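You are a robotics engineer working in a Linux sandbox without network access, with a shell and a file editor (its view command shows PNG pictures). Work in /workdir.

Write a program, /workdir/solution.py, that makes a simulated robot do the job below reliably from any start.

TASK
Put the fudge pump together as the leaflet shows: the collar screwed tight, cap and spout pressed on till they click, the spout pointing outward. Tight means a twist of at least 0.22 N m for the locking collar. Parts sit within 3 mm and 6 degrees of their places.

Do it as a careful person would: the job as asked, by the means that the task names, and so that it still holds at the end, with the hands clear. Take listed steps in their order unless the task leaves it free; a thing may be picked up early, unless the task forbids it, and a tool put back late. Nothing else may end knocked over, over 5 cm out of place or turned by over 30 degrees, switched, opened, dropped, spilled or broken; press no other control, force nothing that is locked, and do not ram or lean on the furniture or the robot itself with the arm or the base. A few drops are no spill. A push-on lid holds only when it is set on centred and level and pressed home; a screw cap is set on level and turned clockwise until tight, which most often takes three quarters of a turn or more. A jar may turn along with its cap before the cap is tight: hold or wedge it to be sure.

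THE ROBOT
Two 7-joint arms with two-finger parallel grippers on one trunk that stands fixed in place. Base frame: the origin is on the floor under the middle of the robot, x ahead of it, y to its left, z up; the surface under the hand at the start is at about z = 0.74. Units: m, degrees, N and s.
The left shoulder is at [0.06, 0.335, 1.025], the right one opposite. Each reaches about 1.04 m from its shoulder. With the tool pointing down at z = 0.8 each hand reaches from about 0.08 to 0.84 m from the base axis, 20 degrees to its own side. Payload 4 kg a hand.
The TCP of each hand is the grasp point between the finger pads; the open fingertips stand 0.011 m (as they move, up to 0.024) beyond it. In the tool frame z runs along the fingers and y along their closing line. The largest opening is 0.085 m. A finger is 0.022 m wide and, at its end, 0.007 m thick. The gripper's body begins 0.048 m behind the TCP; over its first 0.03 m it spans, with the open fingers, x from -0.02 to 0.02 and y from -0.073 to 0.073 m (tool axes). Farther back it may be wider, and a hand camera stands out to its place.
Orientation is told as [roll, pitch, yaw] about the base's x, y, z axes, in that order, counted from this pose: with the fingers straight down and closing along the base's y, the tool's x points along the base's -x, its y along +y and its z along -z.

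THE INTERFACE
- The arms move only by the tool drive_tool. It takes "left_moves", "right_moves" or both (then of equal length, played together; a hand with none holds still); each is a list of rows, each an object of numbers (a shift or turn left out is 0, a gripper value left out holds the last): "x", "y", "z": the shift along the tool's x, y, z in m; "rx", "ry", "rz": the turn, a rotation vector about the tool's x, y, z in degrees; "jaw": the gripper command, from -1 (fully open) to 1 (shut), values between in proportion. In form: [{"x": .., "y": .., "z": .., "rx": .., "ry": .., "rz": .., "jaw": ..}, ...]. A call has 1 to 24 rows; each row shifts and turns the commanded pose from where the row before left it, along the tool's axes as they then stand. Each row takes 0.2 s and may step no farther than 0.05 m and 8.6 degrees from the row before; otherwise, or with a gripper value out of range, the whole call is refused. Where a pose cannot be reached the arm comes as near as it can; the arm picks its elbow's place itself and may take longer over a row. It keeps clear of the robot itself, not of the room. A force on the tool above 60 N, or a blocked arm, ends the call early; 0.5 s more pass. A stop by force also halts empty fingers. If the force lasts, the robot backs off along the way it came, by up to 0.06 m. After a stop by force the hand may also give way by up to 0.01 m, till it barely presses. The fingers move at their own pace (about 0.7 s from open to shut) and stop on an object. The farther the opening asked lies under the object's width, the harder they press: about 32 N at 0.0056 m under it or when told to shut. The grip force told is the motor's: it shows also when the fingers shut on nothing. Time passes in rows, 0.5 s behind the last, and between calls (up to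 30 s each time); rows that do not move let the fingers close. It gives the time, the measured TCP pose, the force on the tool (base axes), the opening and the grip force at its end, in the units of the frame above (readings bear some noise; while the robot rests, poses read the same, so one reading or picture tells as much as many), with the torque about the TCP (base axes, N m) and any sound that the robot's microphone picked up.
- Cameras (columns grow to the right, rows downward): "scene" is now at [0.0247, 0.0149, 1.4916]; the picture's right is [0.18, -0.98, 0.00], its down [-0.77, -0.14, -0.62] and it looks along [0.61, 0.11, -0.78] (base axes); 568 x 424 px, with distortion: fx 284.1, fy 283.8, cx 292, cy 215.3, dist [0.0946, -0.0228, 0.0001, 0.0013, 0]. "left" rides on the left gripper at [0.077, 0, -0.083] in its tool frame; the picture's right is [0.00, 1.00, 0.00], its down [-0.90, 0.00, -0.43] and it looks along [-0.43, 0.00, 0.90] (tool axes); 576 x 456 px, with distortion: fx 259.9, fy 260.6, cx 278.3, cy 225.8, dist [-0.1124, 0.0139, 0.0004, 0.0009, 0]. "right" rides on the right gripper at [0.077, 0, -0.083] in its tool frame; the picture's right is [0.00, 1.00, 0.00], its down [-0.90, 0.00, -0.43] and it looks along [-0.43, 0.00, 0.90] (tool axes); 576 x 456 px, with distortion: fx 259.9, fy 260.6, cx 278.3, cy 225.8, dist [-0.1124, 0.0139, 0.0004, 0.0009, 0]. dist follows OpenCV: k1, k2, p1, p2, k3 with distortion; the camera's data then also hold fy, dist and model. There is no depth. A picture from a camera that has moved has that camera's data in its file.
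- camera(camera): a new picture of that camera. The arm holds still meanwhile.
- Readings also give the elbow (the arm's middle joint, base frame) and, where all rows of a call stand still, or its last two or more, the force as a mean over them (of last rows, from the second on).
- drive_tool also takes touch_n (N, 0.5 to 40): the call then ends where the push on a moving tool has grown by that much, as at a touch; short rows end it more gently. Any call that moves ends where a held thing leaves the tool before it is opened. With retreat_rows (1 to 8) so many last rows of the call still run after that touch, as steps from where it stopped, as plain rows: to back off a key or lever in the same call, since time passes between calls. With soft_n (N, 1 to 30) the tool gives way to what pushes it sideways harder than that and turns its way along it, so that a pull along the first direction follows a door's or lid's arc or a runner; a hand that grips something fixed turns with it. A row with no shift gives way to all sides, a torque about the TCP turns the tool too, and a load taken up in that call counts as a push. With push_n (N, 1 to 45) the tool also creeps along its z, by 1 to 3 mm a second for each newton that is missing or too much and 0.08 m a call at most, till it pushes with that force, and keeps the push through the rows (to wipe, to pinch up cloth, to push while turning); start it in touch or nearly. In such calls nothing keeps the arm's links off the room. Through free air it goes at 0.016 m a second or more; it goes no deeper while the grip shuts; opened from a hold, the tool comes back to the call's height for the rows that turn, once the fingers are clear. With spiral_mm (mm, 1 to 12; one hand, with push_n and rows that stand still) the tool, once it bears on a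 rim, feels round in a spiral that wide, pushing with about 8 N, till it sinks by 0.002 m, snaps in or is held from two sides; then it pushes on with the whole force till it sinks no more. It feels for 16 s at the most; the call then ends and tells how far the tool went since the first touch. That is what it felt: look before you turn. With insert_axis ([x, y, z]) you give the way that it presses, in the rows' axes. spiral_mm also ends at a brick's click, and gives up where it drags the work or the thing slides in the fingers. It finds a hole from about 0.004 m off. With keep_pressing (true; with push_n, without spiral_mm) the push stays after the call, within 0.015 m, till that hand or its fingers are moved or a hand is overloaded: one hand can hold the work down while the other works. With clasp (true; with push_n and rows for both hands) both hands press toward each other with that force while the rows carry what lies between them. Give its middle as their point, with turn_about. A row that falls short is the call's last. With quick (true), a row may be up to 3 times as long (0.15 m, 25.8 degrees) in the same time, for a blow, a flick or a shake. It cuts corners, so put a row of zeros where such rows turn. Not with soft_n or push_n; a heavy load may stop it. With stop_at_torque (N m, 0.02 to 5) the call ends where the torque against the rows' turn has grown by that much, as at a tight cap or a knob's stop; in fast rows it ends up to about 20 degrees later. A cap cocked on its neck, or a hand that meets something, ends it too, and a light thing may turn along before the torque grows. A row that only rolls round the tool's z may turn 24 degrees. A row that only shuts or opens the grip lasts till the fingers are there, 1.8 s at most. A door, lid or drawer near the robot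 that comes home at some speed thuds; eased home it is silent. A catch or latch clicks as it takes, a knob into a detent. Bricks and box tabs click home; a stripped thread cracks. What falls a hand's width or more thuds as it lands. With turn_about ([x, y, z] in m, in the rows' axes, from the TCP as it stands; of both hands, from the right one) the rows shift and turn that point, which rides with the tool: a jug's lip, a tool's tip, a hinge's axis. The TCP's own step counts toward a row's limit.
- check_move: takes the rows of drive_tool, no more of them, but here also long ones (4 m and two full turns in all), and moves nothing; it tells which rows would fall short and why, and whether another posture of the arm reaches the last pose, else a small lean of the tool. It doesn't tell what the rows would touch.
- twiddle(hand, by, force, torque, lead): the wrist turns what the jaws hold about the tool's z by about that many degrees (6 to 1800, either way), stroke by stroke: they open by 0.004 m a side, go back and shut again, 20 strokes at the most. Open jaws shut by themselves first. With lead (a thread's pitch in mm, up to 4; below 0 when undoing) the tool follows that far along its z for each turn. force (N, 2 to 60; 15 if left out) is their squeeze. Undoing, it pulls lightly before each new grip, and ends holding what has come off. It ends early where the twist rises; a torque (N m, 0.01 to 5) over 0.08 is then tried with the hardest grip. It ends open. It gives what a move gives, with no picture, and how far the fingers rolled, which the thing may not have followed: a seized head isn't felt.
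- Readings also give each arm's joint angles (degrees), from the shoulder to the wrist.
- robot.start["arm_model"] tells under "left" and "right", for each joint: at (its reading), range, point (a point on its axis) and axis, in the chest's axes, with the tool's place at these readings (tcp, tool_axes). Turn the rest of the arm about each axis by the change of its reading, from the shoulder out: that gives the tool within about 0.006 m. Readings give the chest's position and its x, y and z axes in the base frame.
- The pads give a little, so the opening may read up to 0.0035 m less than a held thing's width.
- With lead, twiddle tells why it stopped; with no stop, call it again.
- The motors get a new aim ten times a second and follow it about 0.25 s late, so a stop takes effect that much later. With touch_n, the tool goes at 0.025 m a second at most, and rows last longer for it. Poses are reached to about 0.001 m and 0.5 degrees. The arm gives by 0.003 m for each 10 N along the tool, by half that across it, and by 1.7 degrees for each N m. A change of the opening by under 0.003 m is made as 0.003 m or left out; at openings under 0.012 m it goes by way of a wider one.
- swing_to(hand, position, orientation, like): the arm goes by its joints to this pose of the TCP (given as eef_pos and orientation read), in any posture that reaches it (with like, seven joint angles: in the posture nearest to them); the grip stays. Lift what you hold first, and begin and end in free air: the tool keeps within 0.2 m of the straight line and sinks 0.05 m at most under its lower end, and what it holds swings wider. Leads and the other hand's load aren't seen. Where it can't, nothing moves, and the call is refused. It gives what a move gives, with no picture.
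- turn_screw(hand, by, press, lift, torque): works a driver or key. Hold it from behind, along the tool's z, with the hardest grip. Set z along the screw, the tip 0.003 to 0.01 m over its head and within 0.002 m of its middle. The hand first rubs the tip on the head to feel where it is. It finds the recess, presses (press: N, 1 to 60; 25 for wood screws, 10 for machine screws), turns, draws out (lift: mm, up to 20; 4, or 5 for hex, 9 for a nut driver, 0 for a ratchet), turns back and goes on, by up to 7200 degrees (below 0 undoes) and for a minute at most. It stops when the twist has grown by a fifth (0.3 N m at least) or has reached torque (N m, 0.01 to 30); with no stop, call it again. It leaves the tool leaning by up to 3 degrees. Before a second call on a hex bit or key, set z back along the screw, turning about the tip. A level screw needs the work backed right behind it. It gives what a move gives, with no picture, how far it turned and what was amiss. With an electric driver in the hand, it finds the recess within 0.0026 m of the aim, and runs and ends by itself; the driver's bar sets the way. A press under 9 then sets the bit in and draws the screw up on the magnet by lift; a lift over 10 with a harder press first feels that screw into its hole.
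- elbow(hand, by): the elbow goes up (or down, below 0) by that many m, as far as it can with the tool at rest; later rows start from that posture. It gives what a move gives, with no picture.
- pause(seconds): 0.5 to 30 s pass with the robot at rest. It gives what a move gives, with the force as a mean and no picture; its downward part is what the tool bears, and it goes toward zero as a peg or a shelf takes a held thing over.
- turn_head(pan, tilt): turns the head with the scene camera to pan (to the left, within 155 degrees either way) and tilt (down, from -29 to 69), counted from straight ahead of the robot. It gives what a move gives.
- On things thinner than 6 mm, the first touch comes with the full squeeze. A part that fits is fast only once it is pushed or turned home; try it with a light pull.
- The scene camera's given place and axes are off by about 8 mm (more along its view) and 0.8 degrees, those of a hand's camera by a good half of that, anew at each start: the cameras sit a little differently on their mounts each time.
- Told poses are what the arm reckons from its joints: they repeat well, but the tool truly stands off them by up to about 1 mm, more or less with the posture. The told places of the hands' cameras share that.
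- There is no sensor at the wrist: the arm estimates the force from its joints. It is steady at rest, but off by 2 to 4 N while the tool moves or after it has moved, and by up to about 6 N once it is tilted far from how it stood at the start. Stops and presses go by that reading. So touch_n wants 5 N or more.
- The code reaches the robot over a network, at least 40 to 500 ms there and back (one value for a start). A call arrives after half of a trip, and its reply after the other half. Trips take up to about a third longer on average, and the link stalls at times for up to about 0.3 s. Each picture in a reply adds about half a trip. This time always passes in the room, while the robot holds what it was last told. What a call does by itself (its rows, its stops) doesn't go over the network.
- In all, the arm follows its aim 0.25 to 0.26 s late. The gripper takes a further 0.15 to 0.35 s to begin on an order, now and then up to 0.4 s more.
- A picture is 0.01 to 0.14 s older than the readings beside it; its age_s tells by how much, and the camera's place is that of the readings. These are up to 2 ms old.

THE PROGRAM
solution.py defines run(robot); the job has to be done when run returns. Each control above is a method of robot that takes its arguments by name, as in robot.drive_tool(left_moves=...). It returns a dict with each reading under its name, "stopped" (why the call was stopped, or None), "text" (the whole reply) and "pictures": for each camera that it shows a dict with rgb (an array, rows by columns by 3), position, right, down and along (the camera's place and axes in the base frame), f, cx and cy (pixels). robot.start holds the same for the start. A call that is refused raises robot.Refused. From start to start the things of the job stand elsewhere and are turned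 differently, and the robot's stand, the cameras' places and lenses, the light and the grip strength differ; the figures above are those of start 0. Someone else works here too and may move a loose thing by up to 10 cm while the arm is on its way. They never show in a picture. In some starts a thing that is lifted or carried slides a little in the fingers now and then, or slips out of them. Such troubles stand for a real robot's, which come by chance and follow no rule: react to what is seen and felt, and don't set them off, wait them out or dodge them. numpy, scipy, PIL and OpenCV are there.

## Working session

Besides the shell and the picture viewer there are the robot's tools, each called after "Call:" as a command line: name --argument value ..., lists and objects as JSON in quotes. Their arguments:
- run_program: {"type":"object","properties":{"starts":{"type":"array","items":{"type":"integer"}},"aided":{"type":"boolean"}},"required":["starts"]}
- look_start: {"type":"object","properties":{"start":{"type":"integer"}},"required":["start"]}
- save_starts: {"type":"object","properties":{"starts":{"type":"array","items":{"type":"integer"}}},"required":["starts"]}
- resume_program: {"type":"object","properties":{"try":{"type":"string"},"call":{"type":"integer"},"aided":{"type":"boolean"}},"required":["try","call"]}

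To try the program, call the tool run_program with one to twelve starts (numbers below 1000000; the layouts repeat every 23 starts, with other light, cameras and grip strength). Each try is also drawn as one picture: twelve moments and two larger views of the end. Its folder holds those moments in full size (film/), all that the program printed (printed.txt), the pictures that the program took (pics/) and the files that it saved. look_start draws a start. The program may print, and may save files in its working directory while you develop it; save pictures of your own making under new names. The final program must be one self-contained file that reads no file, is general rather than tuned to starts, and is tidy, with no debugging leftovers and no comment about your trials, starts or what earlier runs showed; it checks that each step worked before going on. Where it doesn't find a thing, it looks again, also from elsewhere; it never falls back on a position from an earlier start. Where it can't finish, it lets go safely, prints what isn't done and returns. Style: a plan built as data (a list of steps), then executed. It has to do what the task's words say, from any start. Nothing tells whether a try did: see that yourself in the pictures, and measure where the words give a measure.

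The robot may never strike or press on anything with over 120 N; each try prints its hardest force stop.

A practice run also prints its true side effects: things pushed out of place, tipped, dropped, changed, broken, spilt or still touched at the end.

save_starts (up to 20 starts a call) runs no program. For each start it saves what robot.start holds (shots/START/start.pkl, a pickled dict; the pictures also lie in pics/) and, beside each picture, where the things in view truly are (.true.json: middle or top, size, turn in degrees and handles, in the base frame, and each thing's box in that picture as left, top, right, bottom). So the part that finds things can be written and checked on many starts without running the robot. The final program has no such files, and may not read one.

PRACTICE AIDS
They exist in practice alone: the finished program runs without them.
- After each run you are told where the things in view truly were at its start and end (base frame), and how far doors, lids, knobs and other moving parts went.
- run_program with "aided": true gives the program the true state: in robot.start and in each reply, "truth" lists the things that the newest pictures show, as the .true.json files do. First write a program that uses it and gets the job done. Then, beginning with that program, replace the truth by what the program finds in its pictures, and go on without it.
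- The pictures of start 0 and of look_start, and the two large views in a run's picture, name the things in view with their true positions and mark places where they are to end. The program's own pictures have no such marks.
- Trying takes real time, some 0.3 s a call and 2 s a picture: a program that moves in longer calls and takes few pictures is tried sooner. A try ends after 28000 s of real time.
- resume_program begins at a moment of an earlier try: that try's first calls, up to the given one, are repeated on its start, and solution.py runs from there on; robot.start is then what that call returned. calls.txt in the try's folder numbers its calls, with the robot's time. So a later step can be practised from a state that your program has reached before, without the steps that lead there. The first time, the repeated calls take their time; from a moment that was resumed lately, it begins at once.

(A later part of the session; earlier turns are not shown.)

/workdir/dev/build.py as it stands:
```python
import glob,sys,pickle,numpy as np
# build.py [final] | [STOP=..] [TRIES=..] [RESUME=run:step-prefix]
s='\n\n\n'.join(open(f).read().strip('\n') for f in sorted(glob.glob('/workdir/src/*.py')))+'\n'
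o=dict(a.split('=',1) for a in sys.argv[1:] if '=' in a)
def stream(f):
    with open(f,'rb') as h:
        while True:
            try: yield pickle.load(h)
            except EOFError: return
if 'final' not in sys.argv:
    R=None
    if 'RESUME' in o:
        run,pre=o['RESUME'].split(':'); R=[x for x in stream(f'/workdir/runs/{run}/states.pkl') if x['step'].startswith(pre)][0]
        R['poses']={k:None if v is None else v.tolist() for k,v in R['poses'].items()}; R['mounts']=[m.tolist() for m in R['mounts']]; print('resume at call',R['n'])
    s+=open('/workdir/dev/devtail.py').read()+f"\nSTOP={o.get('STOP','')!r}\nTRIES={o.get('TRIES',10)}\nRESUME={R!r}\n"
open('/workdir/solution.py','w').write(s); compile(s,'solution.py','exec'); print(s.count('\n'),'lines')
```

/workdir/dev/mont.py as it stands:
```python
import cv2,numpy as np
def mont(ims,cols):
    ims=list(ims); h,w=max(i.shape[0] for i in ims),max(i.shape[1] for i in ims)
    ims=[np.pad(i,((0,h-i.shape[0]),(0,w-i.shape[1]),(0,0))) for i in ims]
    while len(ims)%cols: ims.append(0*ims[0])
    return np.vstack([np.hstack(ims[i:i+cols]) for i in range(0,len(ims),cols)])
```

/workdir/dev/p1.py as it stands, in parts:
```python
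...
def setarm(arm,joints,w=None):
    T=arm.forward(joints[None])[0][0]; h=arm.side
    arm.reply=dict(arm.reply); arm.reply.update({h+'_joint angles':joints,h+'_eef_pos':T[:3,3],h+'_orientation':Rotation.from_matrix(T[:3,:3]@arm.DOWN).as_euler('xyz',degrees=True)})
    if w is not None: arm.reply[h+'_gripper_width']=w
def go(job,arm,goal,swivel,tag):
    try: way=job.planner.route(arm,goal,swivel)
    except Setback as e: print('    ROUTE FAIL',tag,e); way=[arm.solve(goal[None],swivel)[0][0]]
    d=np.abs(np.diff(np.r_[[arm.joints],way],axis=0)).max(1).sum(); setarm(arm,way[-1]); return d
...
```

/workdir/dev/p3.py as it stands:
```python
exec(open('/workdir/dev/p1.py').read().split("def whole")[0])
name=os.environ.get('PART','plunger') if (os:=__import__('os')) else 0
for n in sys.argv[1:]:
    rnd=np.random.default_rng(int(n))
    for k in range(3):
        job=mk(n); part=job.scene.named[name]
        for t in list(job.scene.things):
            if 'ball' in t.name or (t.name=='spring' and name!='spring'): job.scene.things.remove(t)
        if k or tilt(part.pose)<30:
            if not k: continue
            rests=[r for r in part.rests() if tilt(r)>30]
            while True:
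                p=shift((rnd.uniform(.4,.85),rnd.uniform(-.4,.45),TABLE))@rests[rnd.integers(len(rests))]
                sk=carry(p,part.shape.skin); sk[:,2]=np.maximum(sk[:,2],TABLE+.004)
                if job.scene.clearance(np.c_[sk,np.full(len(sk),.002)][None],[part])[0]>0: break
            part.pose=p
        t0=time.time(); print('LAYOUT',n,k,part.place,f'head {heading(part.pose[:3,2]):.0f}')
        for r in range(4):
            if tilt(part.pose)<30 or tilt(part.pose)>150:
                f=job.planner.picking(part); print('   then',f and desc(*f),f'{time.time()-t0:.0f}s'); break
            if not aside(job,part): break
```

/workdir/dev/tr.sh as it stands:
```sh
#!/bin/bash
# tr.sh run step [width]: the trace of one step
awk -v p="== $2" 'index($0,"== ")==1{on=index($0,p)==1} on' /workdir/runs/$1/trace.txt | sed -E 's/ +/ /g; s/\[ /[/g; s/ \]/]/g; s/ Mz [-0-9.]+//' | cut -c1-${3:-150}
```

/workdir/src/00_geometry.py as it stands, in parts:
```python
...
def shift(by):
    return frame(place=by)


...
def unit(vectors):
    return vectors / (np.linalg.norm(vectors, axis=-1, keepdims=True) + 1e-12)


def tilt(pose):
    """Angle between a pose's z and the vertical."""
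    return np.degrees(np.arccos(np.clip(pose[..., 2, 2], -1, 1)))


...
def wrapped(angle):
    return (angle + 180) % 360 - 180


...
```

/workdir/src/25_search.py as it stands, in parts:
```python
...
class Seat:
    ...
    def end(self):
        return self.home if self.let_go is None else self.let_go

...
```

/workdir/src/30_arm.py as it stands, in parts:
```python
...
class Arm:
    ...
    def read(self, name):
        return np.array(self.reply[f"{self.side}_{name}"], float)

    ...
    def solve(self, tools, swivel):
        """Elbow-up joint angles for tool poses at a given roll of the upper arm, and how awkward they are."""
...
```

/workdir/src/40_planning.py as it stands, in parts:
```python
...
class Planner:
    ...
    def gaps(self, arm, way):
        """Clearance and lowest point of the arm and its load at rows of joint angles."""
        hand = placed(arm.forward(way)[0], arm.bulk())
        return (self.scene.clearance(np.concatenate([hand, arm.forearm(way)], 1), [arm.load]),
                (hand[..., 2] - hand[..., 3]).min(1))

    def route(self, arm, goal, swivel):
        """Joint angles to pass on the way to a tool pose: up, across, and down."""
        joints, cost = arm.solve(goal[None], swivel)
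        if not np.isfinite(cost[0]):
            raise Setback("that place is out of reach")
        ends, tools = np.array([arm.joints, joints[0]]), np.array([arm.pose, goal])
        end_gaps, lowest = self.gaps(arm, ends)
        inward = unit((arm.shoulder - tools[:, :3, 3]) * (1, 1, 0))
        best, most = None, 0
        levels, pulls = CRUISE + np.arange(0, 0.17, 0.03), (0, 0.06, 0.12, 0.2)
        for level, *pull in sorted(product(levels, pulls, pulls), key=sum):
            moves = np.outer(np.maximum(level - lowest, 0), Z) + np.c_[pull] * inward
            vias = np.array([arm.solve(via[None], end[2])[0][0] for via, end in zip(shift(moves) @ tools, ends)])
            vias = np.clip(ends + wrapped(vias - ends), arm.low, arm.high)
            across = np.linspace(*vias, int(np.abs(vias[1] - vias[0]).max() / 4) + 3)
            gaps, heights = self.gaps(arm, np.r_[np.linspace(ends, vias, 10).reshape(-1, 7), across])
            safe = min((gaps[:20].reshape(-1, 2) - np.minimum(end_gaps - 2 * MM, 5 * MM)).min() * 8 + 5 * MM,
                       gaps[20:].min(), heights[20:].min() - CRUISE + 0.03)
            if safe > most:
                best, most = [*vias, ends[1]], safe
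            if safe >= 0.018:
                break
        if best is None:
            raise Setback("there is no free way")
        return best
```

```bash
cd /workdir && cat > dev/p4.py <<'E'
import sys; sys.argv=['x','8']
src=open('/workdir/dev/p3.py').read().replace("for k in range(3):","for k in range(3):\n        global K; K=k" if 0 else "for k in range(3):")
exec(open('/workdir/dev/p1.py').read().split("def whole")[0])
def go(job,arm,goal,swivel,tag):
    try: way=job.planner.route(arm,goal,swivel)
    except Setback as e:
        print('    ROUTE FAIL',tag,e); way=[arm.solve(goal[None],swivel)[0][0]]; pl=job.planner
        ends,tools=np.array([arm.joints,way[0]]),np.array([arm.pose,goal]); print(ends); eg,lowest=pl.gaps(arm,ends); print(eg,lowest)
        inward=unit((arm.shoulder-tools[:,:3,3])*(1,1,0))
        for level,p0,p1 in product((.88,.97,1.03),(0,.12),(0,)):
            moves=np.outer(np.maximum(level-lowest,0),Z)+np.c_[[p0,p1]]*inward
            sol=[arm.solve(via[None],end[2]) for via,end in zip(shift(moves)@tools,ends)]
            vias=np.array([s[0][0] for s in sol]); vias=np.clip(ends+wrapped(vias-ends),arm.low,arm.high)
            across=np.linspace(*vias,int(np.abs(vias[1]-vias[0]).max()/4)+3)
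            g,h=pl.gaps(arm,np.r_[np.linspace(ends,vias,10).reshape(-1,7),across])
            print(level,p0,[s[1] for s in sol],vias.round(),g[:20].reshape(-1,2).T*1000,g[20:].min(),h[20:].min())
    d=0; setarm(arm,way[-1]); return d
exec(src.split('\n',1)[1])
E
python dev/p4.py 2>&1 | tail -32 | cut -c1-220
```

```text
   plunger VIA l c4.5 sw0 w33.8 lean -105 brg -21 tilt 6 ptilt 99 | place c10.4 sw0 brg -0 (array([0.51, 0.04, 0.76]), np.float64(96.0))
   plunger VIA l c6.7 sw-35 w11.5 lean 75 brg -180 tilt 21 ptilt 96 | place c0.2 sw0 brg -120 (array([0.49, 0.  , 0.74]), np.float64(0.0))
   then l c0.7 sw0 w11.5 lean 12 brg -73 tilt 12 7s
LAYOUT 8 1 [0.55 0.44 0.76] head -31
   plunger VIA l c6.3 sw0 w11.5 lean 75 brg -31 tilt 21 ptilt 96 | place c0.2 sw0 brg -120 (array([0.49, 0.  , 0.74]), np.float64(0.0))
   then l c0.7 sw0 w11.5 lean 12 brg -99 tilt 12 5s
LAYOUT 8 2 [0.75 0.34 0.76] head 19
   plunger VIA l c4.4 sw-35 w33.8 lean 150 brg 19 tilt 54 ptilt 96 | place c10.4 sw0 brg -120 (array([0.51, 0.11, 0.76]), np.float64(96.0))
    ROUTE FAIL carry plunger there is no free way
[[ -13.12   61.66  -35.    102.95  134.58   54.78 -135.33]
 [  -4.44   65.15    0.     68.12  -41.98   85.99  142.98]]
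[0.02 0.03] [0.76 0.77]
0.88 0 [array([0.35]), array([0.01])] [[ -13.   46.  -35.  102.  118.   45. -123.]
 [  -4.   55.    0.   67.  -42.   94.  136.]] [[ 22.93  35.62  48.4   61.26  74.2   87.21 100.3  113.46 126.69 140.  ]
 [ 26.57  38.46  56.9   68.86  80.8   92.72 104.6  116.45 128.25 140.  ]] -0.055054336211913836 0.6849456637880862
0.88 0.12 [array([0.55]), array([0.01])] [[ -13.   37.  -35.  125.  125.   52. -142.]
 [  -4.   55.    0.   67.  -42.   94.  136.]] [[ 22.93  35.17  53.55  67.9   81.6   94.64 107.   118.68 129.68 140.  ]
 [ 26.57  38.46  56.9   68.86  80.8   92.72 104.6  116.45 128.25 140.  ]] -0.032267048503570685 0.7077329514964293
0.97 0 [array([0.35]), array([0.41])] [[ -14.   36.  -35.   98.  100.   40. -105.]
 [  -4.   49.    0.   62.  -43.  102.  128.]] [[ 22.93  44.4   66.24  88.44 110.99 133.9  157.21 180.97 205.21 230.  ]
 [ 26.57  54.94  77.01  99.11 121.2  143.23 165.16 186.96 208.59 230.  ]] 0.010403304373896118 0.7612485070434297
0.97 0.12 [array([0.36]), array([0.41])] [[ -15.   23.  -35.  120.  107.   39. -123.]
 [  -4.   49.    0.   62.  -43.  102.  128.]] [[ 22.93  49.08  76.73 102.22 126.64 149.9  171.92 192.64 212.02 213.17]
 [ 26.57  54.94  77.01  99.11 121.2  143.23 165.16 186.96 208.59 230.  ]] 0.03653831180102526 0.7765383118010253
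1.03 0 [array([0.35]), array([1.07])] [[-14.  31. -35.  93.  85.  39. -91.]
 [ -4.  46.   0.  57. -45. 108. 122.]] [[ 22.93  49.93  77.53 105.67 134.38 163.7  193.77 224.73 256.75 249.17]
 [ 26.57  61.47  90.26 119.2  148.17 177.08 205.82 234.28 262.37 290.  ]] 0.07882205613356938 0.8188220561335694
1.03 0.12 [array([0.35]), array([1.07])] [[ -16.   16.  -35.  114.   89.   35. -104.]
 [  -4.   46.    0.   57.  -45.  108.  122.]] [[ 22.93  56.41  89.22 121.19 152.18 182.08 210.83 229.86 206.08 182.79]
 [ 26.57  61.47  90.26 119.2  148.17 177.08 205.82 234.28 262.37 290.  ]] 0.09356025415794564 0.8335602541579457
   plunger VIA l c6.3 sw0 w11.5 lean 75 brg -120 tilt 21 ptilt 96 | place c0.2 sw0 brg -120 (array([0.49, 0.  , 0.74]), np.float64(0.0))
   then l c0.7 sw0 w11.5 lean 12 brg -117 tilt 12 8s
```

```bash
cd /workdir && sed -i 's/CRUISE + np.arange(0, 0.17, 0.03)/CRUISE + np.arange(0, 0.26, 0.03)/' src/40_planning.py && python dev/p4.py 2>&1 | grep -c FAIL; (PART=spring timeout 280 python dev/p3.py 8 10 0 1 2 > /tmp/a.txt 2>&1 & OMP_NUM_THREADS=1 timeout 280 python dev/p3.py 7 9 11 13 14 15 16 17 > /tmp/b.txt 2>&1; wait); cat /tmp/a.txt | cut -c1-170 | sed 's/array//;s/np.float64//;s/ VIA//'; grep -c LAYOUT /tmp/b.txt; grep -c then /tmp/b.txt; grep "FAIL\|CANNOT\|None" /tmp/b.txt
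```

```text
0
LAYOUT 8 1 [0.55 0.44 0.76] head -39
   spring l c1.9 sw0 w33.1 lean 45 brg 9 tilt 45 ptilt 90 | place c0.1 sw0 brg -120 (([0.49, 0.  , 0.74]), (0.0))
   then l c1.2 sw0 w33.1 lean 35 brg -94 tilt 35 4s
LAYOUT 8 2 [0.75 0.34 0.76] head 13
   spring l c3.7 sw-35 w33.1 lean 60 brg -167 tilt 30 ptilt 90 | place c0.1 sw0 brg -120 (([0.49, 0.  , 0.74]), (0.0))
   then l c1.2 sw0 w33.1 lean 35 brg -143 tilt 35 4s
LAYOUT 10 1 [ 0.83 -0.22  0.76] head -176
   spring r c5.9 sw-35 w33.1 lean 75 brg -176 tilt 15 ptilt 90 | place c1.4 sw-35 brg 60 (([0.51, 0.1 , 0.74]), (0.0))
   then l c1.2 sw0 w33.1 lean 35 brg -130 tilt 35 6s
LAYOUT 10 2 [0.47 0.04 0.76] head -159
   spring l c4.2 sw-35 w33.1 lean 60 brg -159 tilt 30 ptilt 90 | place c0.1 sw0 brg -120 (([0.51, 0.08, 0.74]), (0.0))
   then l c1.2 sw0 w33.1 lean 35 brg -139 tilt 35 4s
LAYOUT 0 1 [0.41 0.29 0.76] head -90
   spring r c1.9 sw0 w33.1 lean 45 brg -71 tilt 45 ptilt 90 | place c0.2 sw0 brg 90 (([0.47, 0.1 , 0.74]), (0.0))
   then l c1.2 sw0 w33.1 lean 35 brg -107 tilt 35 4s
LAYOUT 0 2 [0.81 0.12 0.76] head -107
   spring l c5.8 sw0 w33.1 lean 75 brg -83 tilt 21 ptilt 90 | place c0.7 sw-35 brg -120 (([0.47, 0.1 , 0.74]), (0.0))
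   then l c1.2 sw0 w33.1 lean 35 brg -113 tilt 35 5s
LAYOUT 1 1 [ 0.65 -0.38  0.76] head 47
   spring r c1.9 sw0 w33.1 lean 45 brg -34 tilt 45 ptilt 90 | place c0.1 sw0 brg 90 (([0.51, 0.08, 0.74]), (0.0))
   then l c1.2 sw0 w33.1 lean 35 brg -133 tilt 35 4s
LAYOUT 1 2 [0.74 0.06 0.76] head -159
   spring l c7.3 sw0 w33.1 lean 75 brg 177 tilt 21 ptilt 90 | place c0.4 sw-35 brg -120 (([0.51, 0.08, 0.74]), (0.0))
   then l c1.2 sw0 w33.1 lean 35 brg -88 tilt 35 5s
LAYOUT 2 1 [0.44 0.11 0.76] head -159
   spring l c2.1 sw0 w33.1 lean 45 brg -117 tilt 45 ptilt 90 | place c0.0 sw0 brg -120 (([0.51, 0.04, 0.74]), (0.0))
   then l c1.2 sw0 w33.1 lean 35 brg 84 tilt 35 4s
LAYOUT 2 2 [0.52 0.16 0.76] head -73
   spring r c1.9 sw0 w33.1 lean 45 brg -107 tilt 45 ptilt 90 | place c0.0 sw0 brg 90 (([0.51, 0.04, 0.74]), (0.0))
   then l c1.2 sw0 w33.1 lean 35 brg -99 tilt 35 4s
16
16
```

```bash
cd /workdir && python - <<'E'
exec(open('/workdir/dev/load.py').read())
for n in range(23):
    P=pickle.load(open(f'/workdir/dev/poses/{n}.pkl','rb'))['poses']
    print(n,[(k,int(tilt(v))) for k,v in P.items() if v is not None and tilt(v)>30 and k!='spout' and 'ball' not in k],end='; ')
E
python dev/build.py STOP="make room" TRIES=6
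```

```text
0 []; 1 []; 2 []; 3 []; 4 [('spring', 90)]; 5 []; 6 []; 7 []; 8 [('plunger', 99)]; 9 []; 10 [('plunger', 95)]; 11 []; 12 [('plunger', 95)]; 13 []; 14 []; 15 [('second ring', 34)]; 16 [('spring', 90)]; 17 []; 18 []; 19 []; 20 []; 21 []; 22 []; 1943 lines
```

Call:
run_program --starts '[4012,4014,4010,4033,4035,4037]' --aided true

```text
start 4012: the program ran to its end; ended at 938 s after 638 calls; force stops 0; side effects: none; picture: runs/037_start4012/film.png
truly, at the start (base frame, m): pump spring middle [0.753, 0.192, 0.765], turned 167.0 degrees; pump plunger middle [0.571, 0.101, 0.752], turned 180.0 degrees; pump cover middle [0.508, 0.358, 0.758], turned -46.0 degrees; portion ring middle [0.462, -0.292, 0.747], turned 159.0 degrees; portion ring middle [0.486, -0.009, 0.747], turned -165.0 degrees; small valve ball middle [0.545, -0.017, 0.747], turned 81.0 degrees; locking collar middle [0.831, -0.094, 0.757], turned -2.0 degrees; plunger cap middle [0.466, -0.213, 0.757], turned -44.0 degrees; pump spout middle [0.75, -0.248, 0.756], turned 12.0 degrees; pump body middle [0.65, 0.088, 0.798], turned -90.0 degrees; small drying board middle [0.65, -0.145, 0.772], turned -90.0 degrees; large drying board middle [0.612, 0.312, 0.751], turned -89.0 degrees
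truly, at the end (base frame, m): pump plunger middle [0.65, 0.1, 0.871], turned 138.0 degrees; pump cover middle [0.508, 0.358, 0.758], turned -46.0 degrees; portion ring middle [0.462, -0.292, 0.747], turned 159.0 degrees; portion ring middle [0.483, -0.013, 0.747], turned -165.0 degrees; small valve ball middle [0.65, 0.054, 0.841], turned -26.0 degrees; locking collar middle [0.831, -0.094, 0.757], turned -2.0 degrees; plunger cap middle [0.466, -0.213, 0.757], turned -44.0 degrees; pump spout middle [0.75, -0.248, 0.756], turned 12.0 degrees; pump body middle [0.65, 0.088, 0.798], turned -90.0 degrees; small drying board middle [0.65, -0.145, 0.772], turned -90.0 degrees; large drying board middle [0.612, 0.312, 0.751], turned -89.0 degrees; fudge pump leaflet middle [0.927, 0.182, 0.873], turned -97.0 degrees
put the plunger in: the arm was stopped on its way: stopped (right): the held thing left the tool
put the plunger in: the arm was stopped on its way: stopped (left): the held thing left the tool
put the plunger in: the plunger has slipped out of the fingers

start 4014: the program ran to its end; ended at 830 s after 452 calls; force stops 0; side effects: none; picture: runs/037_start4014/film.png
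truly, at the start (base frame, m): large valve ball middle [0.495, 0.003, 0.749], turned -13.0 degrees; pump spring middle [0.753, -0.073, 0.765], turned 79.0 degrees; pump plunger middle [0.768, 0.179, 0.752], turned -85.0 degrees; pump cover middle [0.65, 0.309, 0.762], turned -72.0 degrees; portion ring middle [0.466, -0.199, 0.747], turned 127.0 degrees; portion ring middle [0.497, -0.277, 0.747], turned -68.0 degrees; small valve ball middle [0.587, -0.405, 0.747], turned -132.0 degrees; locking collar middle [0.52, -0.068, 0.757], turned 60.0 degrees; plunger cap middle [0.645, -0.407, 0.757], turned -97.0 degrees; pump spout middle [0.674, -0.274, 0.762], turned -26.0 degrees; large drying board middle [0.59, 0.228, 0.751], turned -90.0 degrees; pump body middle [0.65, -0.012, 0.798], turned -90.0 degrees; small drying board middle [0.65, -0.245, 0.772], turned -90.0 degrees
truly, at the end (base frame, m): pump plunger middle [0.649, 0.0, 0.871], turned 40.0 degrees; pump cover middle [0.65, 0.31, 0.762], turned -72.0 degrees; portion ring middle [0.466, -0.199, 0.747], turned 127.0 degrees; portion ring middle [0.497, -0.277, 0.747], turned -68.0 degrees; small valve ball middle [0.648, -0.045, 0.841], turned 161.0 degrees; locking collar middle [0.52, -0.068, 0.757], turned 60.0 degrees; plunger cap middle [0.613, -0.482, 0.757], turned -95.0 degrees; pump spout middle [0.674, -0.274, 0.762], turned -26.0 degrees; pump body middle [0.649, -0.011, 0.798], turned -91.0 degrees; large drying board middle [0.59, 0.228, 0.751], turned -90.0 degrees; fudge pump leaflet middle [0.913, -0.028, 0.873], turned -98.0 degrees; small drying board middle [0.65, -0.245, 0.772], turned -90.0 degrees
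drop the other valve ball in: something has been moved

start 4010: the program ran to its end; ended at 752 s after 398 calls; force stops 0; side effects: none; picture: runs/037_start4010/film.png
truly, at the start (base frame, m): large valve ball middle [0.555, 0.078, 0.749], turned -144.0 degrees; pump spring middle [0.501, 0.028, 0.765], turned -72.0 degrees; pump plunger middle [0.415, 0.228, 0.752], turned -105.0 degrees; pump cover middle [0.614, 0.289, 0.765], turned 72.0 degrees; portion ring middle [0.497, -0.06, 0.747], turned 144.0 degrees; portion ring middle [0.549, -0.041, 0.747], turned 162.0 degrees; small valve ball middle [0.598, 0.077, 0.747], turned 149.0 degrees; locking collar middle [0.767, -0.065, 0.757], turned 121.0 degrees; plunger cap middle [0.539, -0.429, 0.757], turned 178.0 degrees; pump spout middle [0.75, -0.332, 0.754], turned -75.0 degrees; large drying board middle [0.602, 0.26, 0.751], turned -111.0 degrees; pump body middle [0.65, -0.012, 0.798], turned -90.0 degrees; small drying board middle [0.65, -0.245, 0.772], turned -90.0 degrees
truly, at the end (base frame, m): pump plunger middle [0.65, -0.001, 0.871], turned 77.0 degrees; pump cover middle [0.614, 0.289, 0.765], turned 72.0 degrees; portion ring middle [0.497, -0.06, 0.747], turned 144.0 degrees; portion ring middle [0.549, -0.041, 0.747], turned 162.0 degrees; small valve ball middle [0.65, -0.046, 0.841], turned 57.0 degrees; locking collar middle [0.767, -0.065, 0.757], turned 121.0 degrees; plunger cap middle [0.539, -0.429, 0.757], turned 178.0 degrees; pump spout middle [0.75, -0.332, 0.754], turned -75.0 degrees; pump body middle [0.65, -0.012, 0.798], turned -90.0 degrees; large drying board middle [0.602, 0.26, 0.751], turned -111.0 degrees; fudge pump leaflet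 middle [0.937, -0.034, 0.873], turned -96.0 degrees; small drying board middle [0.65, -0.245, 0.772], turned -90.0 degrees
drop one valve ball in: something has been moved

start 4033: the program ran to its end; ended at 556 s after 364 calls; force stops 0; side effects: none; picture: runs/037_start4033/film.png
truly, at the start (base frame, m): large valve ball middle [0.555, 0.078, 0.749], turned -144.0 degrees; pump spring middle [0.501, 0.028, 0.765], turned -72.0 degrees; pump plunger middle [0.415, 0.228, 0.752], turned -105.0 degrees; pump cover middle [0.614, 0.289, 0.765], turned 72.0 degrees; portion ring middle [0.497, -0.06, 0.747], turned 144.0 degrees; portion ring middle [0.549, -0.041, 0.747], turned 162.0 degrees; small valve ball middle [0.598, 0.077, 0.747], turned 149.0 degrees; locking collar middle [0.767, -0.065, 0.757], turned 121.0 degrees; plunger cap middle [0.539, -0.429, 0.757], turned 178.0 degrees; pump spout middle [0.75, -0.332, 0.754], turned -75.0 degrees; small drying board middle [0.65, -0.245, 0.772], turned -90.0 degrees; large drying board middle [0.602, 0.26, 0.751], turned -111.0 degrees; pump body middle [0.65, -0.012, 0.798], turned -90.0 degrees
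truly, at the end (base frame, m): pump plunger middle [0.65, 0.0, 0.871], turned -138.0 degrees; pump cover middle [0.614, 0.289, 0.765], turned 72.0 degrees; portion ring middle [0.497, -0.06, 0.747], turned 144.0 degrees; portion ring middle [0.549, -0.041, 0.747], turned 162.0 degrees; small valve ball middle [0.65, -0.046, 0.841], turned 65.0 degrees; locking collar middle [0.767, -0.065, 0.757], turned 121.0 degrees; plunger cap middle [0.539, -0.429, 0.757], turned 178.0 degrees; pump spout middle [0.75, -0.332, 0.754], turned -75.0 degrees; pump body middle [0.65, -0.012, 0.798], turned -90.0 degrees; large drying board middle [0.602, 0.26, 0.751], turned -111.0 degrees; fudge pump leaflet middle [0.937, -0.034, 0.873], turned -96.0 degrees; small drying board middle [0.65, -0.245, 0.772], turned -90.0 degrees

start 4035: the program ran to its end; ended at 554 s after 368 calls; force stops 0; side effects: none; picture: runs/037_start4035/film.png
truly, at the start (base frame, m): large valve ball middle [0.776, -0.057, 0.749], turned 104.0 degrees; pump spring middle [0.753, 0.192, 0.765], turned 167.0 degrees; pump plunger middle [0.571, 0.101, 0.752], turned 180.0 degrees; pump cover middle [0.508, 0.358, 0.758], turned -46.0 degrees; portion ring middle [0.462, -0.292, 0.747], turned 159.0 degrees; portion ring middle [0.486, -0.009, 0.747], turned -165.0 degrees; small valve ball middle [0.545, -0.017, 0.747], turned 81.0 degrees; locking collar middle [0.831, -0.094, 0.757], turned -2.0 degrees; plunger cap middle [0.466, -0.213, 0.757], turned -44.0 degrees; pump spout middle [0.75, -0.248, 0.756], turned 12.0 degrees; small drying board middle [0.65, -0.145, 0.772], turned -90.0 degrees; pump body middle [0.65, 0.088, 0.798], turned -90.0 degrees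; large drying board middle [0.612, 0.312, 0.751], turned -89.0 degrees
truly, at the end (base frame, m): pump plunger middle [0.649, 0.1, 0.871], turned 154.0 degrees; pump cover middle [0.508, 0.358, 0.758], turned -46.0 degrees; portion ring middle [0.462, -0.292, 0.747], turned 159.0 degrees; portion ring middle [0.486, -0.009, 0.747], turned -165.0 degrees; small valve ball middle [0.65, 0.054, 0.841], turned -25.0 degrees; locking collar middle [0.831, -0.094, 0.757], turned -2.0 degrees; plunger cap middle [0.466, -0.213, 0.757], turned -44.0 degrees; pump spout middle [0.75, -0.248, 0.756], turned 12.0 degrees; pump body middle [0.65, 0.088, 0.798], turned -90.0 degrees; large drying board middle [0.612, 0.312, 0.751], turned -89.0 degrees; fudge pump leaflet middle [0.927, 0.182, 0.873], turned -97.0 degrees; small drying board middle [0.65, -0.145, 0.772], turned -90.0 degrees

start 4037: the program ran to its end; ended at 670 s after 442 calls; force stops 0; side effects: none; picture: runs/037_start4037/film.png
truly, at the start (base frame, m): large valve ball middle [0.495, 0.003, 0.749], turned -13.0 degrees; pump spring middle [0.753, -0.073, 0.765], turned 79.0 degrees; pump plunger middle [0.768, 0.179, 0.752], turned -85.0 degrees; pump cover middle [0.65, 0.309, 0.762], turned -72.0 degrees; portion ring middle [0.466, -0.199, 0.747], turned 127.0 degrees; portion ring middle [0.497, -0.277, 0.747], turned -68.0 degrees; small valve ball middle [0.587, -0.405, 0.747], turned -132.0 degrees; locking collar middle [0.52, -0.068, 0.757], turned 60.0 degrees; plunger cap middle [0.645, -0.407, 0.757], turned -97.0 degrees; pump spout middle [0.674, -0.274, 0.762], turned -26.0 degrees; pump body middle [0.65, -0.012, 0.798], turned -90.0 degrees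; large drying board middle [0.59, 0.228, 0.751], turned -90.0 degrees; small drying board middle [0.65, -0.245, 0.772], turned -90.0 degrees
truly, at the end (base frame, m): pump plunger middle [0.65, 0.0, 0.871], turned -105.0 degrees; pump cover middle [0.65, 0.31, 0.762], turned -72.0 degrees; portion ring middle [0.466, -0.199, 0.747], turned 127.0 degrees; portion ring middle [0.497, -0.277, 0.747], turned -68.0 degrees; small valve ball middle [0.65, -0.046, 0.841], turned 161.0 degrees; locking collar middle [0.52, -0.068, 0.757], turned 60.0 degrees; plunger cap middle [0.645, -0.407, 0.757], turned -97.0 degrees; pump spout middle [0.674, -0.274, 0.762], turned -26.0 degrees; pump body middle [0.65, -0.012, 0.798], turned -90.0 degrees; large drying board middle [0.59, 0.228, 0.751], turned -90.0 degrees; fudge pump leaflet middle [0.913, -0.028, 0.873], turned -98.0 degrees; small drying board middle [0.65, -0.245, 0.772], turned -90.0 degrees
```

```bash
cd /workdir && dev/tr.sh 037_start4012 "put the plunger" 200 | grep -v "picture\|searched\|above" | grep -v "drive 1 \|drive 2 " | cut -c1-150 | head -120
```

```text
== put the plunger in 252
 254 t378 l swing [495.8 101.9 895.5] F [0.6 -1.4 -1.3] w 85.1 [29 25 0 107 4 33 -12]
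 258 t382 l swing [544.1 234.5 894.8] F [-0.8 -2.9 -1.7] w 85.1 [9 26 -1 107 -5 33 15]
 262 t386 l swing [519.9 168.7 1010.3] F [-0.1 -1. -2.9] w 85.1 [19 16 1 96 -1 52 2]
 refit plunger err [1.9 -0.6 -0.1] tilt 94.7/96 
 picking plunger aside=True right cost 7.5 swivel 0 w 11.5 lean 75 bearing -87 2.5s
 268 t397 l swing [469. 354.1 1019.6] F [0.2 -0.9 -0.1] w 85.1 [-5 8 1 105 -4 56 18]
 269 t399 l swing [360. 469.3 1020.6] F [0.6 -0.3 -0.1] w 85.1 [-18 -1 12 114 -5 59 32]
 271 t404 r swing [548.2 -281.3 990.6] F [-0.1 -0.1 0.6] w 24.1 [0 22 2 92 -13 60 -35]
 272 t408 r swing [576.2 30.7 906.8] F [-0.5 -0.8 0.9] w 24.1 [27 44 1 69 -22 60 -103]
 273 t410 r swing [576.2 30.2 818.8] F [-0.9 0.5 1.5] w 24.1 [26 51 0 75 -24 50 -98]
 refit plunger err [1.7 -0.6 -0.2] tilt 95.2/96 
 285 t422 r drive 6 {'touch_n': 8} [576. 49.4 766.1] F [-0.6 0. 1.2] w 24.1 
 289 t427 r drive 4 [575.4 48.5 796.3] F [-0.6 -0.3 -0.4] w 11.5 
 291 t430 r swing [578.6 51.8 922.1] F [-0.6 0. 4.1] w 0.0 stopped (right): the held thing left the tool thud [27 45 -1 66 -21 62 -105]
 SETBACK the arm was stopped on its way: stopped (right): the held thing left the tool
 293 t436 r swing [554.9 -274.6 998.4] F [-0.2 0.9 0.7] w 0.0 [-2 22 -1 90 -13 60 -37]
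 294 t440 r swing [360.1 -467.9 1020.3] F [0.1 0. 0.8] w 0.0 [-25 -1 4 114 -6 59 32]
 296 t443 l swing [477.7 329.6 965.7] F [-1.5 0.1 -0.1] w 85.1 [4 12 5 110 0 46 10]
 297 t445 l swing [498.4 103.9 894.8] F [-0.2 0.1 -1.5] w 85.1 [28 26 0 107 5 33 -13]
 301 t450 l swing [545.3 236.3 894.9] F [0.2 -1.4 -1.6] w 85.1 [9 26 -1 106 -4 33 14]
 305 t454 l swing [521.8 170.4 1010.2] F [-0.8 -0.5 -1.4] w 85.1 [19 16 0 96 -1 53 2]
 refit plunger err [2.5 -0.7 1.3] tilt 94.3/96 
 309 t460 l swing [556.2 208.7 894.5] F [-0.5 -1.2 -0.5] w 85.1 [11 27 -2 103 -4 34 13]
 313 t464 l swing [502.3 79. 894.4] F [0.6 -0.6 -0.2] w 85.1 [31 27 0 104 4 34 -11]
 317 t468 l swing [529.2 144.2 1010.7] F [-0.6 -0.9 -1.5] w 85.1 [20 18 -1 93 0 54 1]
 refit plunger err [2.2 -0.4 0.5] tilt 95.2/96 
 picking plunger aside=True right cost 7.5 swivel 0 w 11.5 lean 75 bearing -83 1.9s
 323 t479 l swing [477.4 346.7 1020.2] F [-0.4 -1.5 -0.7] w 85.1 [-4 9 0 103 -3 56 17]
 324 t480 l swing [360.5 469.3 1020.] F [-0.3 -1.3 -0.7] w 85.1 [-19 -1 11 114 -6 59 32]
 326 t486 r swing [550. -292.8 992.1] F [-0.4 0. 1.] w 24.1 [-1 22 3 90 -14 62 -31]
 327 t490 r swing [593.4 5.1 907.1] F [-0.1 -0.6 0.5] w 24.1 [23 46 2 66 -23 64 -95]
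 328 t491 r swing [593. 4.4 819.1] F [0.2 0. 0.6] w 24.1 [23 52 0 72 -25 54 -90]
 refit plunger err [1.7 -0.5 0.4] tilt 95.3/96 
 334 t498 r drive 6 {'touch_n': 8} [591. 23.6 767.8] F [-0.7 0.2 -0.2] w 24.1 
 338 t503 r drive 4 [590.4 23.3 798.] F [-0.4 0.4 -0.2] w 11.5 
 340 t506 r swing [589.8 23. 946.8] F [-0.3 0. 0.2] w 11.5 [25 44 1 62 -22 69 -99]
 SETBACK swing_to was refused: it found no way there; nothing moved
 341 t512 r swing [517.6 34.7 953.8] F [-0.5 0.7 -0.1] w 11.5 [17 49 0 66 -44 83 14]
 342 t519 r swing [504.2 34.8 1025.5] F [0. -0.4 0.7] w 11.5 [8 54 -3 69 -65 96 126]
 343 t520 r swing [504.5 34.9 888.9] F [1.2 0.4 0.8] w 11.5 [8 66 -3 70 -63 91 138]
 sight_load plunger err [0.1 -1.6 0.8] tilt 2.6/3 like 0.19 held [-98.6 -0.1 52.4] 72.5 
 347 t524 r drive 3 [477.3 82. 889.7] F [0.7 -0.2 1.9] w 11.5 
 349 t529 r drive 15 {'touch_n': 7} [476.9 83.1 851.2] F [-0.6 0.2 0.9] w 11.5 stopped in row 15 (right): TOUCH 
 353 t534 r drive 5 [497.9 45.2 863.9] F [-0.6 -0.2 1.4] w 23.5 
 355 t536 r swing [498.3 45.3 918.] F [0.2 0.2 1.1] w 23.5 [9 62 -5 72 -61 88 135]
 356 t539 r swing [493.2 -223.6 965.7] F [0. -0.1 0.2] w 23.5 [-11 30 -4 93 -33 73 83]
 357 t543 r swing [359.6 -468.1 1020.] F [-0.2 0.7 1.1] w 23.5 [-26 -1 4 114 -6 59 32]
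 359 t546 l swing [490.1 167.9 894.8] F [-0.1 -0.1 -2.4] w 85.1 [18 22 -1 112 -5 31 15]
 363 t551 l swing [419.9 47.2 894.3] F [1.2 -0.9 -2.3] w 85.1 [40 22 0 113 5 31 -13]
 367 t555 l swing [420.4 127.3 1010.4] F [-0.7 -0.7 -0.7] w 85.1 [28 6 0 109 0 50 1]
 refit plunger err [-0.5 -0.2 -0.1] tilt 0.0/0 
 picking plunger aside=False left cost 0.7 swivel 0 w 11.5 lean 0 bearing 13 2.2s
 373 t567 l swing [467. 100.5 904.5] F [-0.8 -0.9 0.4] w 23.5 [30 30 1 94 0 56 -42]
 374 t568 l swing [465.9 101.1 894.] F [0.7 -0.3 -0.2] w 23.5 [30 30 1 96 0 54 -42]
 refit plunger err [-0.5 0.1 -0.2] tilt 0.0/0 
 382 t576 l drive 6 {'touch_n': 8} [466.7 101.1 838.9] F [0. -0.7 -1.4] w 23.5 
 386 t581 l drive 4 [465.9 100.9 869.6] F [-0.1 -2.2 -2.7] w 12.0 
 388 t584 l swing [465.5 101.3 986.4] F [0.6 -1.4 -2.4] w 12.0 [30 24 1 87 -1 69 -42]
 389 t588 l swing [568.5 98.2 995.6] F [0.3 -1.3 -2.5] w 0.0 stopped (left): the held thing left the tool thud [24 36 0 64 0 79 24]
 SETBACK the arm was stopped on its way: stopped (left): the held thing left the tool
 391 t592 l swing [586.2 167.8 907.5] F [0.7 -1.9 -1.1] w 0.0 [15 31 -1 94 -3 40 11]
 392 t593 l swing [586.7 167.3 894.7] F [-0.3 -0.2 -0.5] w 0.0 [15 32 -1 95 -3 38 11]
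 398 t600 l swing [527.2 40. 894.9] F [-0.1 -1.3 -0.7] w 85.1 [33 32 1 96 3 38 -10]
 402 t604 l swing [586.4 167.7 1010.7] F [-0.3 -1.1 -1.] w 85.1 [16 24 0 84 -3 57 11]
 gone second ring 
 refit plunger err [0.6 0.9 -5.2] tilt 94.2/88 
 406 t610 l swing [563.7 134.8 894.7] F [-0.6 -0.5 0.3] w 85.1 [18 30 -2 98 -3 37 11]
 410 t615 l swing [496.3 12.1 895.1] F [0.7 0.7 -1.9] w 85.1 [38 30 0 97 3 38 -10]
 414 t619 l swing [529.6 155. 1010.3] F [0.5 -1.8 -0.5] w 85.1 [17 18 -2 94 -2 54 11]
 refit plunger err [-0.1 -0.7 -1.2] tilt 87.5/88 
 picking plunger aside=True left cost 6.0 swivel -35 w 11.5 lean 45 bearing -130 2.1s
 420 t630 l swing [480.9 93. 930.6] F [-1.4 -0.9 0.1] w 24.1 [30 35 -18 85 30 72 26]
 421 t632 l swing [480.4 -4.7 906.] F [-2.5 -1.2 -0.8] w 24.1 [43 52 -33 76 61 91 42]
 422 t634 l swing [480.3 -4.3 807.3] F [-3.5 -1.6 1.6] w 24.1 [43 61 -33 78 66 85 33]
 refit plunger err [0.1 -0.4 -0.7] tilt 88.1/88 
 428 t641 l drive 6 {'touch_n': 8} [504.9 24.3 767.6] F [-3.8 -2.5 -0.1] w 24.1 
 432 t646 l drive 4 [504.2 23.7 798.1] F [-4.4 -0.1 -2.2] w 11.5 
 434 t649 l swing [503.7 23.5 1006.3] F [-4. -1.2 -0.8] w 11.5 [41 43 -30 72 57 95 54]
 435 t651 l swing [467.9 105.3 968.3] F [-1.5 -1.7 -1.1] w 11.5 [31 42 -23 72 33 95 72]
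 436 t653 l swing [435.8 130.7 960.4] F [-0.4 -1.8 -1.7] w 11.5 [21 40 -16 72 10 95 88]
 437 t655 l swing [442.9 122.7 985.6] F [3. -1.7 -3.6] w 11.5 [10 39 -10 71 -13 95 104]
 438 t657 l swing [503.3 123.4 1041.8] F [3.9 -1.8 -3.6] w 11.5 [1 37 -1 71 -38 95 123]
 439 t659 l swing [503.1 123.3 844.2] F [4.8 -1.6 -2.6] w 11.5 [0 52 -3 84 -38 73 138]
 sight_load plunger err [27.7 48.1 -8.7] tilt 0.4/109 like -0.04 held [-38.9 0. 52.6] 44.7 
 443 t662 l drive 4 [471.2 67.7 844.5] F [5.2 -0.9 -3.2] w 11.5 
 445 t667 l drive 15 {'touch_n': 7} [471.3 68.1 800.7] F [4.4 -1.9 -1.] w 11.5 
 449 t672 l drive 5 [487.3 95.1 832.9] F [4.9 -1.8 -2.7] w 23.5 
 451 t674 l swing [487.4 95. 936.2] F [5.2 -1. -3.2] w 23.5 [2 42 -6 83 -37 79 129]
 452 t682 l swing [383.7 31.9 936.9] F [-0.3 0. -2.5] w 23.5 [44 16 0 113 4 37 -13]
 453 t684 l swing [383.8 32. 894.6] F [-0.3 -0.5 0.4] w 23.5 [44 20 0 116 5 29 -14]
 459 t691 l swing [495.4 125.6 895.3] F [-0.1 -1.7 -0.2] w 85.1 [23 24 0 109 -5 33 15]
 463 t695 l swing [462.1 147.8 1009.7] F [0.3 -1.9 -1.4] w 85.1 [22 10 0 104 -4 51 15]
 refit plunger err [0.1 -0.3 0.6] tilt 94.7/96 
 467 t701 l swing [457.8 32.6 894.6] F [1.8 -1.1 -0.2] w 85.1 [34 26 -2 106 -4 34 13]
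 471 t707 l swing [358.8 -65.2 895.4] F [1.5 -0.7 -1.7] w 85.1 [31 30 -34 105 32 38 -37]
 475 t712 l swing [430. 61.1 1010.3] F [0.2 -0.5 -2.1] w 85.1 [33 12 -2 101 -3 52 12]
 refit plunger err [0.5 -1. -0.2] tilt 96.5/96 
 picking plunger aside=True left cost 6.6 swivel 0 w 11.5 lean 60 bearing 59 3.1s
 481 t726 l swing [461.6 49.1 907.] F [2.5 -0.3 -1.8] w 23.2 [14 39 1 89 -38 69 -53]
 482 t728 l swing [461.9 48.8 810.3] F [3.7 -0.7 0.] w 23.2 [13 49 -1 92 -41 59 -44]
 refit plunger err [0.5 -1.1 -0.6] tilt 96.8/96 
 494 t740 l drive 6 {'touch_n': 8} [444.4 20.4 765.9] F [4.9 -0.8 -1.] w 23.2 
 498 t745 l drive 4 [445.2 20.7 796.2] F [3.2 -0.2 -2.3] w 0.0 stopped in row 4 (left): the held thing left the tool 
 SETBACK the plunger has slipped out of the fingers
 501 t749 l swing [444.9 20.2 937.8] F [2.7 -1.7 -3.5] w 0.0 [16 36 -2 89 -37 69 -58]
 502 t753 l swing [407.8 -16.3 937.2] F [1.1 -0.7 -1.4] w 0.0 [44 21 -1 104 0 40 1]
 503 t754 l swing [407.6 -16.2 894.] F [0.1 -0.8 -0.4] w 0.0 [44 25 -1 107 0 32 0]
 509 t761 l swing [429.7 62.1 970.] F [1. -1.1 -1.4] w 85.1 [32 15 -3 106 -3 44 13]
 513 t766 l swing [358.7 -65.4 930.] F [0.4 -1.1 -0.6] w 85.1 [30 27 -34 103 27 43 -32]
 refit plunger err [1. -1. -0.6] tilt 96.3/96 
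 picking plunger aside=True left cost 6.5 swivel 0 w 11.5 lean 45 bearing -122 1.5s
 519 t775 l swing [358.3 -65. 966.9] F [2.1 -1.1 -2.3] w 23.5 [30 23 -33 99 22 48 -27]
 520 t778 l swing [383.6 26.5 926.1] F [2.7 -2. -0.9] w 23.5 [18 33 -18 91 -11 66 -39]
 521 t780 l swing [463.3 47.8 965.2] F [3.7 -1. -2.1] w 23.5 [8 42 -1 83 -45 84 -49]
 522 t782 l swing [463.2 48. 799.7] F [5.1 -0.9 -0.6] w 23.5 [8 58 -1 87 -49 71 -34]
 refit plunger err [0.6 -0.9 -0.5] tilt 96.9/96 
 530 t790 l drive 5 {'touch_n': 8} [439.3 11.8 765.7] F [5. -1.6 -1.9] w 23.5 
 534 t796 l drive 4 [439.3 12.2 795.6] F [5. -1.4 -3.1] w 11.5 
 536 t798 l swing [439.2 12.4 912.8] F [4.6 -1.8 -3.] w 11.5 [11 45 -2 90 -48 75 -44]
```

```bash
cd /workdir && ls && wc -l src/* && cat dev/build.py && cat dev/lint.py
```

```text
dev
dump.py
pics
runs
shots
solution.py
src
start0
  105 src/00_geometry.py
  231 src/10_shapes.py
  225 src/20_vision.py
  293 src/25_search.py
  236 src/30_arm.py
  208 src/40_planning.py
  454 src/50_job.py
   83 src/60_plan.py
 1835 total
import glob,sys,pickle,numpy as np
# build.py [final] | [STOP=..] [TRIES=..] [RESUME=run:step-prefix]
s='\n\n\n'.join(open(f).read().strip('\n') for f in sorted(glob.glob('/workdir/src/*.py')))+'\n'
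o=dict(a.split('=',1) for a in sys.argv[1:] if '=' in a)
def stream(f):
    with open(f,'rb') as h:
        while True:
            try: yield pickle.load(h)
            except EOFError: return
if 'final' not in sys.argv:
    R=None
    if 'RESUME' in o:
        run,pre=o['RESUME'].split(':'); R=[x for x in stream(f'/workdir/runs/{run}/states.pkl') if x['step'].startswith(pre)][0]
        R['poses']={k:None if v is None else v.tolist() for k,v in R['poses'].items()}; R['mounts']=[m.tolist() for m in R['mounts']]; print('resume at call',R['n'])
    s+=open('/workdir/dev/devtail.py').read()+f"\nSTOP={o.get('STOP','')!r}\nTRIES={o.get('TRIES',10)}\nRESUME={R!r}\n"
open('/workdir/solution.py','w').write(s); compile(s,'solution.py','exec'); print(s.count('\n'),'lines')
import ast,re,collections
s=open('/workdir/solution.py').read(); t=ast.parse(s)
words=collections.Counter()
for n in ast.walk(t):
    if isinstance(n,ast.Name) and isinstance(n.ctx,ast.Load): words[n.id]+=1
    if isinstance(n,ast.Attribute) and isinstance(n.ctx,ast.Load): words[n.attr]+=1
    if isinstance(n,ast.Constant) and isinstance(n.value,str): words[n.value]+=1
for n in ast.walk(t):
    if isinstance(n,(ast.FunctionDef,ast.ClassDef)) and not words[n.name] and not n.name.startswith('__'): print('unused def',n.name)
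    if isinstance(n,ast.Name) and isinstance(n.ctx,ast.Store) and not words[n.id] and n.id!='_': print('unused name',n.id,n.lineno)
    if isinstance(n,ast.Attribute) and isinstance(n.ctx,ast.Store) and not words[n.attr]: print('unused attr',n.attr,n.lineno)
    if isinstance(n,ast.alias) and not words[n.asname or n.name]: print('unused import',n.name)
    if isinstance(n,ast.FunctionDef):
        loads={m.id for m in ast.walk(n) if isinstance(m,ast.Name) and isinstance(m.ctx,ast.Load)}
        for a in n.args.args:
            if a.arg not in loads and a.arg not in('self','_'): print('unused arg',n.name,a.arg)
        for m in ast.walk(n):
            if isinstance(m,ast.Name) and isinstance(m.ctx,ast.Store) and m.id not in loads and m.id!='_': print('unused local',n.name,m.id)
import builtins
defined={n.name for n in ast.walk(t) if isinstance(n,(ast.FunctionDef,ast.ClassDef))}|{n.id for n in ast.walk(t) if isinstance(n,ast.Name) and isinstance(n.ctx,ast.Store)}|{n.arg for n in ast.walk(t) if isinstance(n,ast.arg)}|{(n.asname or n.name) for n in ast.walk(t) if isinstance(n,ast.alias)}|set(dir(builtins))|{n.name for n in ast.walk(t) if isinstance(n,ast.ExceptHandler)}
print('undefined',{n.id for n in ast.walk(t) if isinstance(n,ast.Name)}-defined)
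print('long',[i+1 for i,l in enumerate(s.split('\n')) if len(l)>120])
```

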